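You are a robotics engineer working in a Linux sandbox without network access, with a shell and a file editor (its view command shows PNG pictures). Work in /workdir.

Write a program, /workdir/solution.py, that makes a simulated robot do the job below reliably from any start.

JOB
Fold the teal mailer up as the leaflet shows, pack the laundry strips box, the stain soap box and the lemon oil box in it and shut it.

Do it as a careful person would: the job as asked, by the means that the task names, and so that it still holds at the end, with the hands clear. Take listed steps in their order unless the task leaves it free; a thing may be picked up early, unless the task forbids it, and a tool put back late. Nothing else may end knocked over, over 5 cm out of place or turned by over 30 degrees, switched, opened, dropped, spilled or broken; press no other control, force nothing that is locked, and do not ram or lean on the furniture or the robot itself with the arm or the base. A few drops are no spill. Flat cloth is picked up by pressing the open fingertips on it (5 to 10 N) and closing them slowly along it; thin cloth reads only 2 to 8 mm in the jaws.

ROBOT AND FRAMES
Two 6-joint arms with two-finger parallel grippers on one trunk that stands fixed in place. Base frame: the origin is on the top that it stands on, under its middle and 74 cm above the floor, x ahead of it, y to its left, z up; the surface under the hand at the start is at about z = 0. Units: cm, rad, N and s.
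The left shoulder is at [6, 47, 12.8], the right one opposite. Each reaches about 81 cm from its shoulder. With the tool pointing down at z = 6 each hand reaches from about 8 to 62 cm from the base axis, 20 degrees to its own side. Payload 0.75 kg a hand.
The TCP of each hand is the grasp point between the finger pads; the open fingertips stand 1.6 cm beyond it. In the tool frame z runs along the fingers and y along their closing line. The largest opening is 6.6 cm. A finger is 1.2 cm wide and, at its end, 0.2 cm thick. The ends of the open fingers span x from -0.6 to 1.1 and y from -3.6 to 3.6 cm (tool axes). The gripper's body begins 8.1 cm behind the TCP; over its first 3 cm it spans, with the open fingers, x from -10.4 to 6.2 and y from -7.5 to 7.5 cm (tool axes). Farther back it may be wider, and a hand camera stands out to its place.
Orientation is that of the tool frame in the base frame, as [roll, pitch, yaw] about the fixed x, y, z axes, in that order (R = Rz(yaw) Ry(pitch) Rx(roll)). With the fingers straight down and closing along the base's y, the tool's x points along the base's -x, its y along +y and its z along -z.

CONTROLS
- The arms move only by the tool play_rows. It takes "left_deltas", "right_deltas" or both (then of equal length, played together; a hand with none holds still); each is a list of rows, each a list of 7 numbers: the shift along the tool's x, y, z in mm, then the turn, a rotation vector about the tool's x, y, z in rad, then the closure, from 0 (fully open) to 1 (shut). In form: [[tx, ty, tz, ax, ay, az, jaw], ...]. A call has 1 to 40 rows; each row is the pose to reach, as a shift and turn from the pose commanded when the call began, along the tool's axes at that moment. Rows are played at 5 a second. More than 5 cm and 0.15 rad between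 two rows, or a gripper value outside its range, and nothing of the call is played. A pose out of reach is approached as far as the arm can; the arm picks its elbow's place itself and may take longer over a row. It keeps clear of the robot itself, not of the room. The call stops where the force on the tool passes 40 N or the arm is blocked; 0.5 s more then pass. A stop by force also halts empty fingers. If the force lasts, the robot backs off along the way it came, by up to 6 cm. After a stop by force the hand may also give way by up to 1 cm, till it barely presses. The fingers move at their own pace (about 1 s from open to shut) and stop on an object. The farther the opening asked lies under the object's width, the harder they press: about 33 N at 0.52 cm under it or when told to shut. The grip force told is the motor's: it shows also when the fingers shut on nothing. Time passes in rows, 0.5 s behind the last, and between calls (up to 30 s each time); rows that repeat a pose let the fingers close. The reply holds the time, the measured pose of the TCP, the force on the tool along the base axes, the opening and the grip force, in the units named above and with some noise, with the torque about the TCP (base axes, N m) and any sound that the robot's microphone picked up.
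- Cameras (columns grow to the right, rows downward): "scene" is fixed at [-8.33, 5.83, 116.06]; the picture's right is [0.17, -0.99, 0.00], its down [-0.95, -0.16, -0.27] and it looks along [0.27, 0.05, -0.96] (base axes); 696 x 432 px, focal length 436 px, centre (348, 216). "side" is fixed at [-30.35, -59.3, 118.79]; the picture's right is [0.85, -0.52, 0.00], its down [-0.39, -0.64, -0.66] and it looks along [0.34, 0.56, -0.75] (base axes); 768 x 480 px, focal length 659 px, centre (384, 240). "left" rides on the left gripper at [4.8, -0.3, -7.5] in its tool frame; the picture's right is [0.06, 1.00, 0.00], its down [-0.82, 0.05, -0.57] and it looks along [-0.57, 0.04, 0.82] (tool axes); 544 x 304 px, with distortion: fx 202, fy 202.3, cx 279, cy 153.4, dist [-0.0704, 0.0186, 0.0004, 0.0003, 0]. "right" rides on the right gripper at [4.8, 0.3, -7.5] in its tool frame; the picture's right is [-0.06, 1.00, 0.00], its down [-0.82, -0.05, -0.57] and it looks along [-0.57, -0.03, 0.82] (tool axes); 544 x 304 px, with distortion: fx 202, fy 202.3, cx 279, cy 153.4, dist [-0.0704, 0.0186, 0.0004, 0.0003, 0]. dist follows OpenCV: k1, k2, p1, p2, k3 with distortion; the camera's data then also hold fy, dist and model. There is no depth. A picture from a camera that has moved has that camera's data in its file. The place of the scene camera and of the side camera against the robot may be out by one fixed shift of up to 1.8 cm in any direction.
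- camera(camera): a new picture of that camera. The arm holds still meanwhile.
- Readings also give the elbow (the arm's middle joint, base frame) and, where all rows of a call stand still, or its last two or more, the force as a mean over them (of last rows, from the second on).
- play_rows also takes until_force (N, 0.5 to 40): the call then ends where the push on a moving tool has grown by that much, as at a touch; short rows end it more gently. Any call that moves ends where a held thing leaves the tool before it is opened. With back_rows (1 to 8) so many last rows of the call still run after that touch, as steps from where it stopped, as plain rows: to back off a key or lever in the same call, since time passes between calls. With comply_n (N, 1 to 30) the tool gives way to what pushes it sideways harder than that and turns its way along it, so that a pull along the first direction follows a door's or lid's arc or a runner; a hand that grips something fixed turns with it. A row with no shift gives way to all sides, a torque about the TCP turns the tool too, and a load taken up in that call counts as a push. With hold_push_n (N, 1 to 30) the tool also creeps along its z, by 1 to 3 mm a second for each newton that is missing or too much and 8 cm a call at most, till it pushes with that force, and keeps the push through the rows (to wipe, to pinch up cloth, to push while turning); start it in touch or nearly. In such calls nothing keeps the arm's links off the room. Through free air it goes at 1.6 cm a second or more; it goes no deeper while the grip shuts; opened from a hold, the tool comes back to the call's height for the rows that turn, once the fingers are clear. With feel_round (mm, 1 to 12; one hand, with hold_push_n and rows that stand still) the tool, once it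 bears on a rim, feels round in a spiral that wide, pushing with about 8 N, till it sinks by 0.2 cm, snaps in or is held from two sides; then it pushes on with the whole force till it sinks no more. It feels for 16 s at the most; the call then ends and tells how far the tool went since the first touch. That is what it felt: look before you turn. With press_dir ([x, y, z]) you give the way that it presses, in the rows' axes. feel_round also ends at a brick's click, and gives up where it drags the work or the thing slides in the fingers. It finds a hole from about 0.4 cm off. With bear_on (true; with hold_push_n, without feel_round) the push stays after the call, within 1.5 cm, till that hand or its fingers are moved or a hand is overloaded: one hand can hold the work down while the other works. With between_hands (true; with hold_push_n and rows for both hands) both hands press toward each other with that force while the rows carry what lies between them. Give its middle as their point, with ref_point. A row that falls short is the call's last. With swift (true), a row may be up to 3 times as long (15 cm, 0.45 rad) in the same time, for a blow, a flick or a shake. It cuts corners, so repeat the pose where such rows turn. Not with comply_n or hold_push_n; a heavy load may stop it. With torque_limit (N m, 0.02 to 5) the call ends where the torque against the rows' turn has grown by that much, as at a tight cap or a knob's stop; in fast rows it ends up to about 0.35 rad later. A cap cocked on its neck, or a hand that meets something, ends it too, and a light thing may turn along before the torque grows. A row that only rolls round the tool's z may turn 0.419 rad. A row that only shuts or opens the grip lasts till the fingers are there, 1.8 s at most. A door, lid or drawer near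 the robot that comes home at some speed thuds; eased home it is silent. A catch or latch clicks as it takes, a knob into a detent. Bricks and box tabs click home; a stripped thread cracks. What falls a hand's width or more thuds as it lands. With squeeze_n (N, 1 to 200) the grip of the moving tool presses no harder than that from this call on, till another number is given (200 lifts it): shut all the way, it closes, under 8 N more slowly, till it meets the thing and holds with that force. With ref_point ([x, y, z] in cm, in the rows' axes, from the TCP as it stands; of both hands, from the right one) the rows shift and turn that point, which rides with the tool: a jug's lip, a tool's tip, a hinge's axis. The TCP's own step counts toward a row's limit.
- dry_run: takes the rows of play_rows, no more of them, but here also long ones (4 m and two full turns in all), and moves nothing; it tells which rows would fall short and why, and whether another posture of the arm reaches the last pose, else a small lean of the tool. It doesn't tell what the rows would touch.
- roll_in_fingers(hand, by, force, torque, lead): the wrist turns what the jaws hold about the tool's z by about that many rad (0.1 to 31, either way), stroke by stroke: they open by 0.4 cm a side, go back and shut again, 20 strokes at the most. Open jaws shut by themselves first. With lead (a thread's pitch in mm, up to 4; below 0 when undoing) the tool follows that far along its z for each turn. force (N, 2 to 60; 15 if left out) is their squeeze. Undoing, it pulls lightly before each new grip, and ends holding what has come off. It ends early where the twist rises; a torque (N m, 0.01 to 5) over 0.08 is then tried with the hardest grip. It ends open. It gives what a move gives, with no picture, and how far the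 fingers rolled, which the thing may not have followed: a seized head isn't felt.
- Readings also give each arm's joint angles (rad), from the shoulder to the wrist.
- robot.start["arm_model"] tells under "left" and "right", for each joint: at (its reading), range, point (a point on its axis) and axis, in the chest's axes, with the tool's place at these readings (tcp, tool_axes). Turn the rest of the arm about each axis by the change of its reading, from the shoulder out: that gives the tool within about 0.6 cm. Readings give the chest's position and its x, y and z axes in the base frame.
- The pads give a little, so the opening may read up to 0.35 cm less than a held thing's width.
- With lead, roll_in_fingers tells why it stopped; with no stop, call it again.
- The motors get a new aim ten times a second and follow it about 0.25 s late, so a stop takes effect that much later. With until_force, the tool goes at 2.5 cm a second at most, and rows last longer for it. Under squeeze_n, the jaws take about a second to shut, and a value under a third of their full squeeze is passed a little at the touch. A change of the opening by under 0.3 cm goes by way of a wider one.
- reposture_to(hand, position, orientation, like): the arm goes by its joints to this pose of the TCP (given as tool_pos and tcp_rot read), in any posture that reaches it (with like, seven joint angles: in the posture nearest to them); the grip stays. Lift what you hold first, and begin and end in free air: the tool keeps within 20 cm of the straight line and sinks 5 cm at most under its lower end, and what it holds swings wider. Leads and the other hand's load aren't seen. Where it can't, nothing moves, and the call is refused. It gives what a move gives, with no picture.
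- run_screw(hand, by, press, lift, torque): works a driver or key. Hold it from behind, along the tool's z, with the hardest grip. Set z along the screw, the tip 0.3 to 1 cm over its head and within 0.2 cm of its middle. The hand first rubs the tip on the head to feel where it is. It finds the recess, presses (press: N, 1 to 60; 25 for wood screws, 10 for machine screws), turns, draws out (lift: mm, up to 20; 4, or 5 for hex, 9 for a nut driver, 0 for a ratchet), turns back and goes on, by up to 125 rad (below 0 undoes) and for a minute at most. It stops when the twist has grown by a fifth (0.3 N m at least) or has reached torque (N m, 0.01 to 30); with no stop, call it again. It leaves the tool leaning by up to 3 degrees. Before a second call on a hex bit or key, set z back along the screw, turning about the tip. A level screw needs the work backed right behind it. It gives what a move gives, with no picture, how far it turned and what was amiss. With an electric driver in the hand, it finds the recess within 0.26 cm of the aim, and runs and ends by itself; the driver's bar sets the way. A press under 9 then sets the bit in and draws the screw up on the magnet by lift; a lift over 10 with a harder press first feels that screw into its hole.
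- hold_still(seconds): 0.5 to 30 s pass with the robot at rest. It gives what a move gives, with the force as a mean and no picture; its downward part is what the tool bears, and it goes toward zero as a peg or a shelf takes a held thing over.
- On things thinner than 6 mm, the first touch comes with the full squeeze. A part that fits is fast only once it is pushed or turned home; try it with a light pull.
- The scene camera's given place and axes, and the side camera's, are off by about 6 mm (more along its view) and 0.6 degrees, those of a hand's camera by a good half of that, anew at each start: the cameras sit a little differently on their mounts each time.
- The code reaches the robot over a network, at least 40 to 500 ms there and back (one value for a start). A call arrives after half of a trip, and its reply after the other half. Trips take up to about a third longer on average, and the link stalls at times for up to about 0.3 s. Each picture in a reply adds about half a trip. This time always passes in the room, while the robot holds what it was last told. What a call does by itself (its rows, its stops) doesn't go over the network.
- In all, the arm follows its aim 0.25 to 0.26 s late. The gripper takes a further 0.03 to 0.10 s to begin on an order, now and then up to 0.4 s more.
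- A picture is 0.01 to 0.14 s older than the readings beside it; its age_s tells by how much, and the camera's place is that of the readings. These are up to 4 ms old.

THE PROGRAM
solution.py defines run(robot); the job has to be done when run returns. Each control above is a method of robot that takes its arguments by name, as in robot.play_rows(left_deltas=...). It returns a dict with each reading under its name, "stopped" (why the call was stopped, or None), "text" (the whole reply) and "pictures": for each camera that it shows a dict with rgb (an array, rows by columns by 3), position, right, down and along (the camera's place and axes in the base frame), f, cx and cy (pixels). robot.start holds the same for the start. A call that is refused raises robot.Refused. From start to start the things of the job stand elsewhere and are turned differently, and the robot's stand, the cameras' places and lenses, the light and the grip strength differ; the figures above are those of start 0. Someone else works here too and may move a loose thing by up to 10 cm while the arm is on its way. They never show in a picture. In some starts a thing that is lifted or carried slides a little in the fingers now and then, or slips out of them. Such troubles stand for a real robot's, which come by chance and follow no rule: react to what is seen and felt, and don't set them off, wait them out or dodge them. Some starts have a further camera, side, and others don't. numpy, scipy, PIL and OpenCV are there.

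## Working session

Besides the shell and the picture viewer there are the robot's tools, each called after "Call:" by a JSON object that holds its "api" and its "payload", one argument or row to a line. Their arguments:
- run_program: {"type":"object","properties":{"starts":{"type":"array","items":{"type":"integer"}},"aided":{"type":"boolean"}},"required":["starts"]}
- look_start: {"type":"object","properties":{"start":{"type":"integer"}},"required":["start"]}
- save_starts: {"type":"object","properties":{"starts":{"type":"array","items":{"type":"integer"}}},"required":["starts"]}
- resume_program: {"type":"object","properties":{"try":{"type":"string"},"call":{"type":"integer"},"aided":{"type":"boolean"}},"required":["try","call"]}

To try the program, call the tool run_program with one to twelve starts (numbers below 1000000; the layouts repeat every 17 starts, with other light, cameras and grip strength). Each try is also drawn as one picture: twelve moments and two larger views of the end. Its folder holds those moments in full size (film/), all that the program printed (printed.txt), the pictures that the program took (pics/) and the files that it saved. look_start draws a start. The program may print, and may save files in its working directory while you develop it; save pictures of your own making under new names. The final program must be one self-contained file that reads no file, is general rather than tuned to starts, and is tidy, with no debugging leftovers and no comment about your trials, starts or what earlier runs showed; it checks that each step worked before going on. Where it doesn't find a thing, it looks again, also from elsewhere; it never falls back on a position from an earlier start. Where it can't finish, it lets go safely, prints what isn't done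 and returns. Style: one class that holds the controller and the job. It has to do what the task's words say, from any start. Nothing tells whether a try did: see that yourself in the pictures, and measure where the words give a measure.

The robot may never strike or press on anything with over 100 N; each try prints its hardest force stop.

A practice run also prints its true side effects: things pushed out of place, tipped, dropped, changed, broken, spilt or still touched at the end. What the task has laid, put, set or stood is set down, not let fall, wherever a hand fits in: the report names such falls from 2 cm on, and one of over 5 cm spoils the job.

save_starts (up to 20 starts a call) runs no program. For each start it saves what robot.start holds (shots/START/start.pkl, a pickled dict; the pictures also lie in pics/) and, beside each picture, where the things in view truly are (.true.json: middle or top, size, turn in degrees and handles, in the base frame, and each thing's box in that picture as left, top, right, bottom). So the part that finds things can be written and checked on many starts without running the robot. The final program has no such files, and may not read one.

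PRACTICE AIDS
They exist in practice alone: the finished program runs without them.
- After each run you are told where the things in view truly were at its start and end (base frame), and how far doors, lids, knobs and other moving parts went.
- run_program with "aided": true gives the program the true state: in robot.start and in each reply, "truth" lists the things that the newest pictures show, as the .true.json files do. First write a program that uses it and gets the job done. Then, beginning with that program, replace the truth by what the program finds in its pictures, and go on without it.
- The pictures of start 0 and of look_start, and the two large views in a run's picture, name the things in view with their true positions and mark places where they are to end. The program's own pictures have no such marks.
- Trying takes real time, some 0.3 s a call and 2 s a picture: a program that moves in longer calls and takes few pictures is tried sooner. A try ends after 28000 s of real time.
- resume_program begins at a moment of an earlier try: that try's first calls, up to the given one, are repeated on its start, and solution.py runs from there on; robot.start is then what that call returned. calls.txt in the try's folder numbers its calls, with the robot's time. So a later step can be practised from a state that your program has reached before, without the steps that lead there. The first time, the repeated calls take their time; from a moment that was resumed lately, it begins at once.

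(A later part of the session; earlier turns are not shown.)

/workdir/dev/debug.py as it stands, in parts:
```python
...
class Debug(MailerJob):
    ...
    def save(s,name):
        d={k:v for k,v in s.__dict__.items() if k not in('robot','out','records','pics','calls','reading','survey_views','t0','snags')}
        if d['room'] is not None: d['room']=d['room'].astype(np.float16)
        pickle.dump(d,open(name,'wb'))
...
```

```bash
cd /workdir; cmp solution.py runs/091_start121/solution.py && echo same; python - <<'E'
from PIL import Image
import glob
ims=[]
for s in range(121,131):
    im=Image.open(f'runs/091_start{s}/film.png').convert('RGB'); print(s,im.size)
    ims.append(im)
w,h=ims[0].size
from PIL import ImageDraw
out=Image.new('RGB',(4*480,3*320))
for k,s in enumerate(range(121,131)):
    f=sorted(glob.glob(f'runs/091_start{s}/film/*.png'))[-1]
    im=Image.open(f).convert('RGB'); im.thumbnail((480,320)); ImageDraw.Draw(im).text((5,5),str(s),fill=(255,0,0))
    out.paste(im,(k%4*480,k//4*320))
out.save('tmp/ends091.png')
E
tail -n +1 runs/091_start124/calls.txt | awk '{print $1,$2,$4,$5,$6}' | tail -150 | tr '\n' ';' | cut -c1-5000
```

```text
same
121 (1280, 1000)
122 (1280, 1000)
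123 (1280, 1000)
124 (1280, 1000)
125 (1280, 1000)
126 (1280, 1000)
127 (1280, 1000)
128 (1280, 1000)
129 (1280, 1000)
130 (1280, 1000)
104 129.0 play_rows  ;105 131.6 play_rows  ;106 132.8 play_rows  ;107 133.6 reposture_to  ;108 135.4 play_rows  ;109 137.3 reposture_to  ;110 138.2 reposture_to  ;111 138.2 camera  ;112 138.4 camera  ;113 138.5 camera  ;114 151.9 reposture_to  ;115 153.1 reposture_to  ;116 154.6 play_rows  ;117 154.7 camera  ;118 154.8 camera  ;119 155.0 camera  ;120 157.7 play_rows  ;121 158.9 play_rows  ;122 159.9 play_rows  ;123 161.9 play_rows  ;124 162.7 play_rows  ;125 163.5 play_rows  ;126 164.9 play_rows  ;127 166.4 play_rows  ;128 169.3 reposture_to  ;129 170.7 play_rows  ;130 170.8 camera  ;131 170.9 camera  ;132 171.0 camera  ;133 182.0 reposture_to  ;134 183.9 reposture_to  ;135 185.7 play_rows  ;136 188.5 reposture_to  ;137 189.8 play_rows  ;138 189.9 camera  ;139 190.1 camera  ;140 190.2 camera  ;141 192.4 play_rows  ;142 193.6 play_rows  ;143 194.6 play_rows  ;144 195.3 play_rows  ;145 196.1 play_rows  ;146 198.7 play_rows  ;147 199.9 play_rows  ;148 207.9 play_rows  ;149 210.3 play_rows  ;150 218.9 play_rows  ;151 226.1 play_rows  ;152 226.9 reposture_to  ;153 227.7 play_rows  ;154 229.1 play_rows  ;155 230.6 play_rows  ;156 232.9 reposture_to  ;157 234.3 play_rows  ;158 235.4 reposture_to  ;159 237.2 reposture_to  ;160 238.1 reposture_to  ;161 239.9 play_rows  ;162 239.9 camera  ;163 240.1 camera  ;164 240.2 camera  ;165 245.7 reposture_to  ;166 248.1 reposture_to  ;167 249.5 play_rows  ;168 249.6 camera  ;169 249.7 camera  ;170 249.8 camera  ;171 252.3 reposture_to  ;172 253.7 play_rows  ;173 254.8 reposture_to  ;174 254.9 camera  ;175 255.1 camera  ;176 255.2 camera  ;177 259.4 reposture_to  ;178 261.9 reposture_to  ;179 263.3 play_rows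  ;180 263.4 camera  ;181 263.5 camera  ;182 263.6 camera  ;183 266.4 play_rows  ;184 267.8 play_rows  ;185 268.6 reposture_to  ;186 270.2 play_rows  ;187 274.6 reposture_to  ;188 276.3 play_rows  ;189 277.2 reposture_to  ;190 277.3 camera  ;191 277.4 camera  ;192 277.6 camera  ;193 284.2 reposture_to  ;194 285.6 play_rows  ;195 285.6 camera  ;196 285.8 camera  ;197 285.9 camera  ;198 290.7 reposture_to  ;199 292.1 play_rows  ;200 293.6 reposture_to  ;201 293.7 camera  ;202 293.8 camera  ;203 293.9 camera  ;204 301.3 reposture_to  ;205 302.6 play_rows  ;206 302.7 camera  ;207 302.9 camera  ;208 303.0 camera  ;209 308.2 reposture_to  ;210 309.6 play_rows  ;211 310.6 reposture_to  ;212 310.6 camera  ;213 310.8 camera  ;214 310.9 camera  ;215 315.8 reposture_to  ;216 317.1 play_rows  ;217 317.2 camera  ;218 317.4 camera  ;219 317.5 camera  ;220 320.1 reposture_to  ;221 321.9 play_rows  ;222 323.4 reposture_to  ;223 323.4 camera  ;224 323.6 camera  ;225 323.7 camera  ;226 327.8 reposture_to  ;227 329.5 reposture_to  ;228 330.9 play_rows  ;229 331.0 camera  ;230 331.1 camera  ;231 331.3 camera  ;232 334.2 reposture_to  ;233 335.6 play_rows  ;234 336.8 reposture_to  ;235 337.9 reposture_to  ;236 338.0 camera  ;237 338.1 camera  ;238 338.2 camera  ;239 342.7 reposture_to  ;240 344.1 play_rows  ;241 344.1 camera  ;242 344.3 camera  ;243 344.4 camera  ;244 347.2 play_rows  ;245 348.6 play_rows  ;246 349.4 reposture_to  ;247 351.0 play_rows  ;248 353.2 reposture_to  ;249 355.0 play_rows  ;250 356.1 reposture_to  ;251 356.2 camera  ;252 356.3 camera  ;253 356.4 camera  ;
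```

View /workdir/tmp/ends091.png

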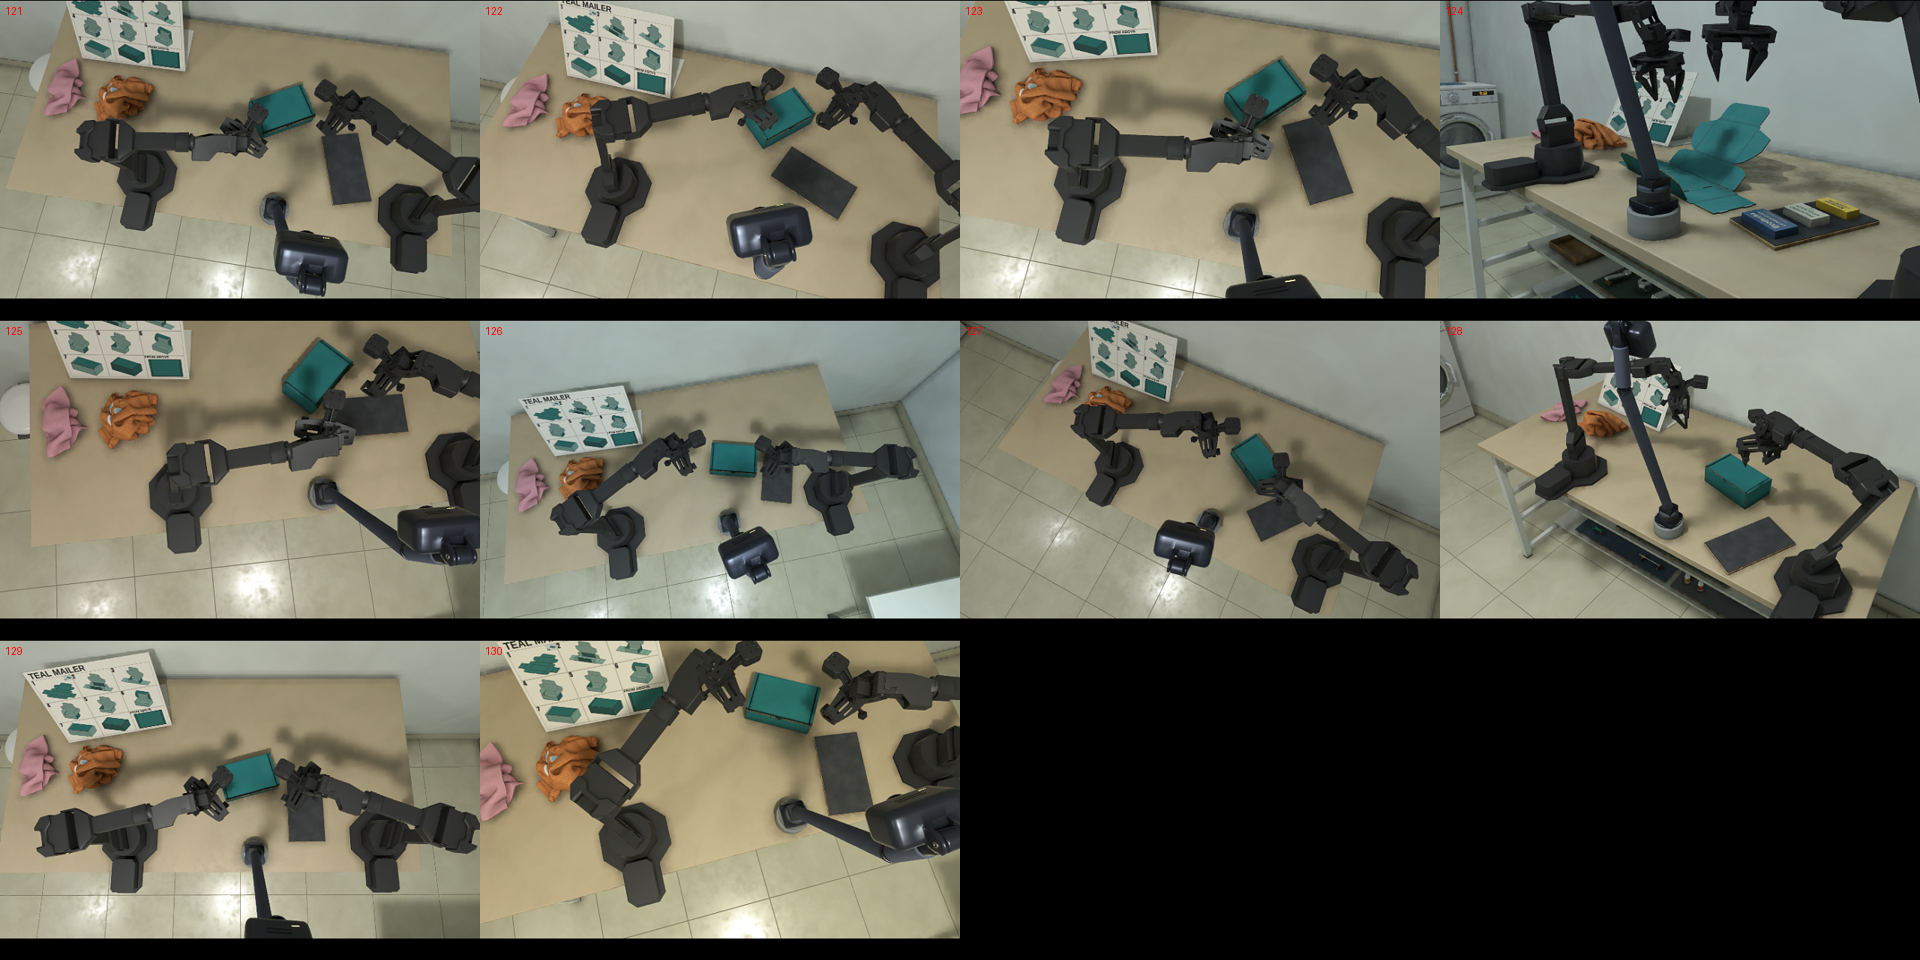

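View /workdir/runs/091_start124/film.png

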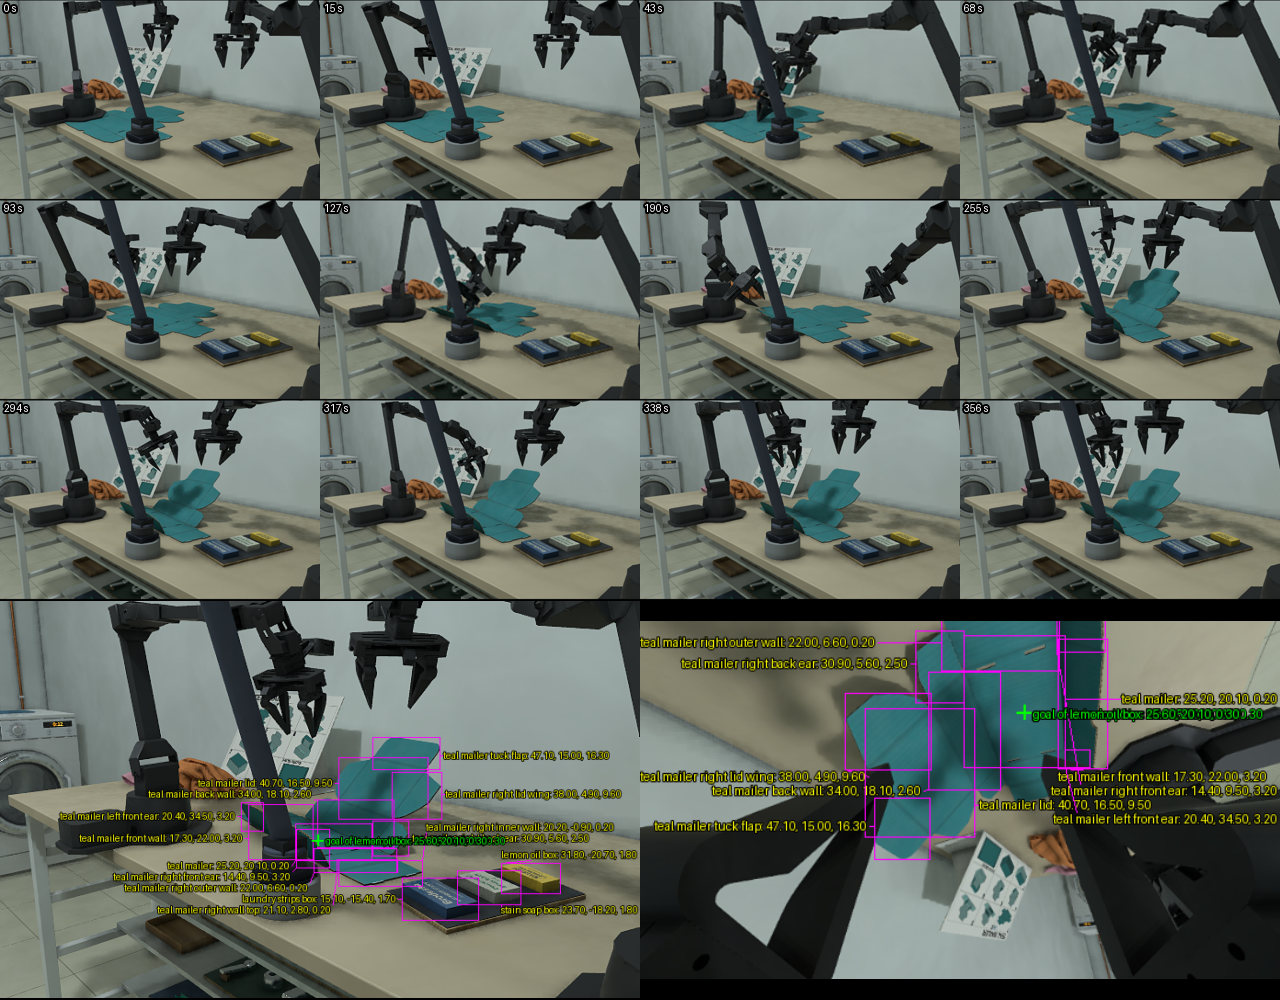

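```bash
cd /workdir; python - <<'E'
import glob,cv2,numpy as np
fs=[f for f in sorted(glob.glob('runs/091_start124/pics/*_scene.png')) if int(f.split('/')[-1][:3])>=160]
tiles=[]
for f in fs:
    im=cv2.imread(f); h=cv2.cvtColor(im,cv2.COLOR_BGR2HSV); m=(h[...,0]>78)&(h[...,0]<100)&(h[...,1]>110)
    ys,xs=np.nonzero(m); print(f.split('/')[-1],m.sum(),np.percentile(xs,[.5,99.5]),np.percentile(ys,[.5,99.5]))
    t=im.copy(); cv2.putText(t,f.split('/')[-1][:3],(10,30),0,1,(0,0,255),2); tiles.append(cv2.resize(t,None,fx=.65,fy=.65))
while len(tiles)%4: tiles.append(0*tiles[0])
cv2.imwrite('tmp/s124.png',np.vstack([np.hstack(tiles[i:i+4]) for i in range(0,len(tiles),4)]))
E
grep -nE "open\(|pickle|truth|imwrite|imread|np\.load|np\.save|^import|^from|^class |^def run" solution.py; wc -l solution.py
```

```text
185_scene.png 15173 [253.86 471.  ] [148. 423.]
191_scene.png 15109 [204.54 471.  ] [148. 425.]
197_scene.png 15161 [252. 471.] [145.6 422. ]
203_scene.png 15212 [208.53 471.  ] [131.33 426.  ]
214_scene.png 15110 [253. 472.] [124. 424.]
219_scene.png 15099 [228.03 472.  ] [145.96 427.  ]
225_scene.png 15108 [254. 472.] [124.535 403.   ]
230_scene.png 15078 [223.095 472.   ] [149.    424.615]
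236_scene.png 15102 [253. 472.] [124.    426.495]
241_scene.png 15052 [254. 472.] [150. 306.]
247_scene.png 15093 [254. 472.] [126.46 422.  ]
253_scene.png 14977 [252. 472.] [133.04 404.12]
260_scene.png 15091 [252.45 472.  ] [147.45 423.  ]
265_scene.png 15109 [203. 472.] [126.   426.46]
275_scene.png 15080 [254.    471.605] [148.395 411.865]
7:import re
8:from collections import namedtuple
9:from functools import cache, partial
10:from itertools import pairwise, product, starmap
12:import cv2
13:import numpy as np
14:from scipy import ndimage
15:from scipy.spatial import cKDTree
16:from scipy.spatial.distance import cdist
17:from scipy.spatial.transform import Rotation
353:class MailerJob:
1877:def run(robot):
1878 solution.py
```

View /workdir/tmp/s124.png

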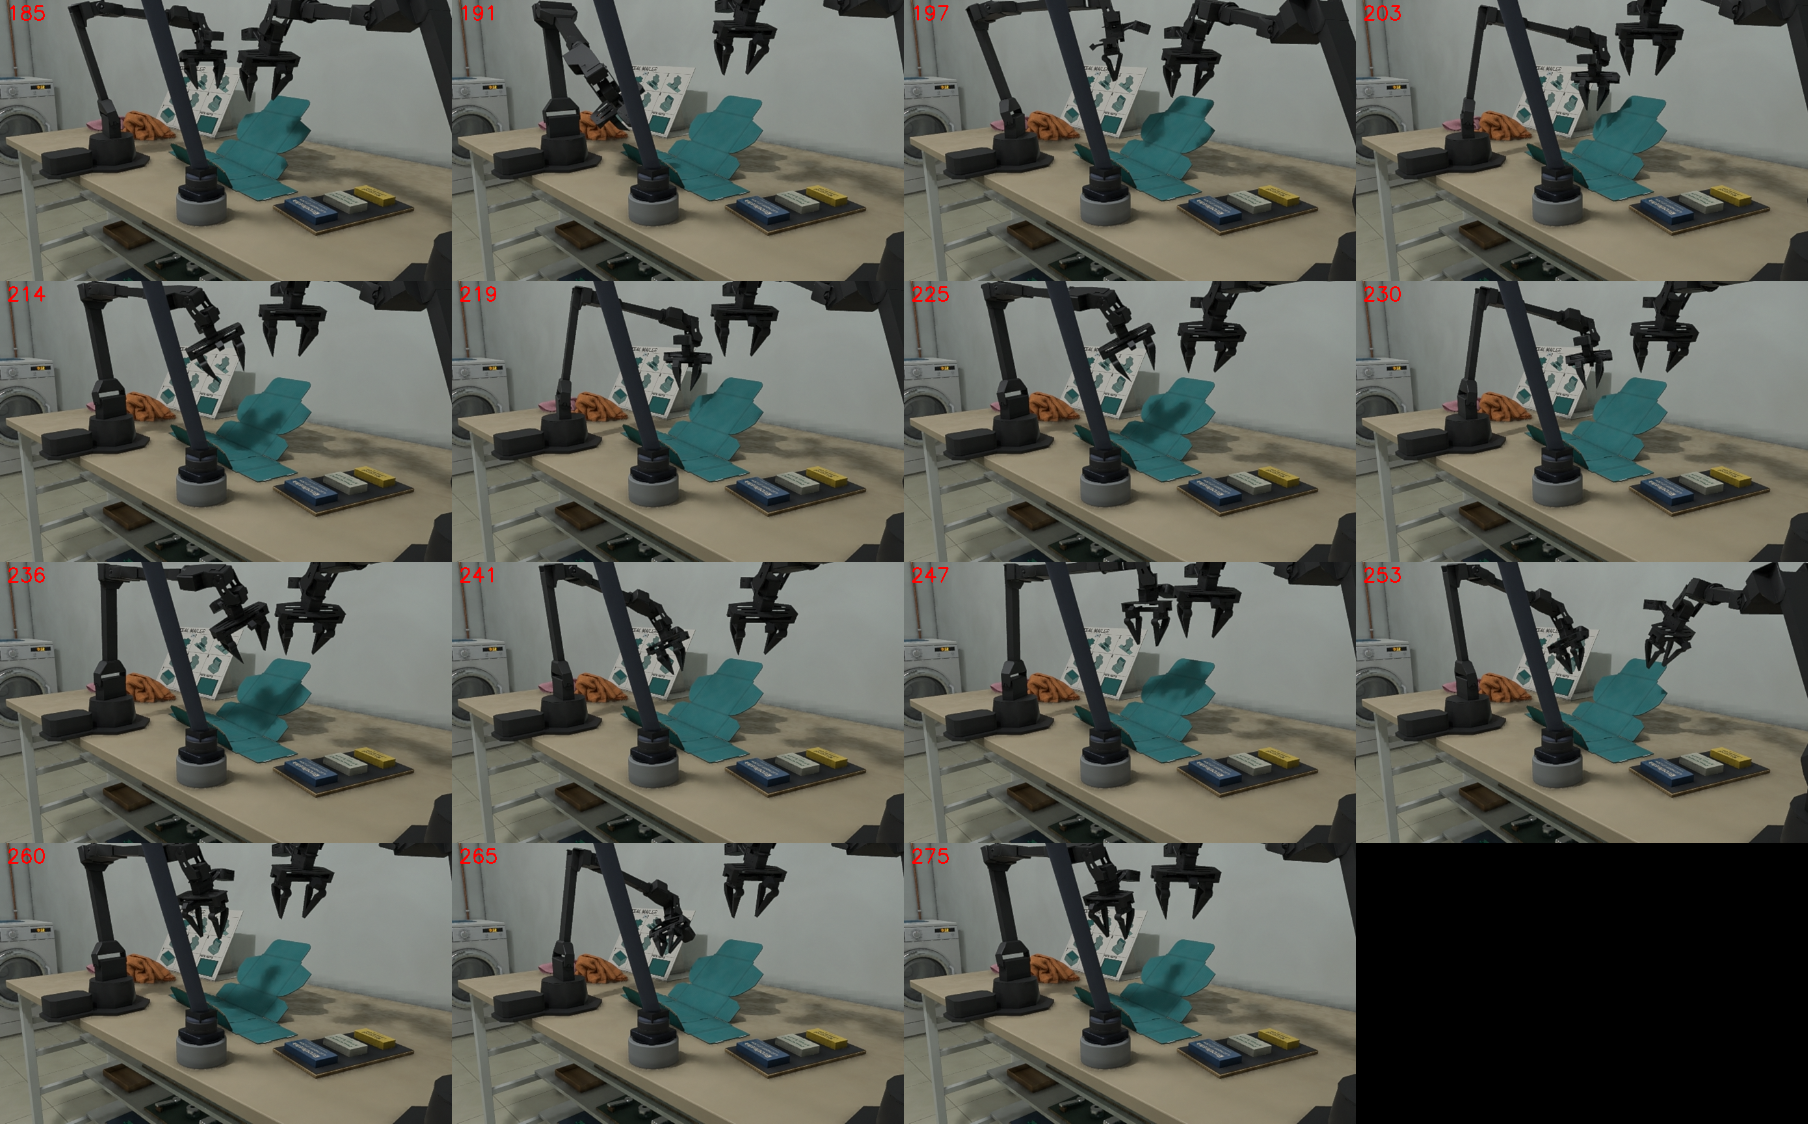

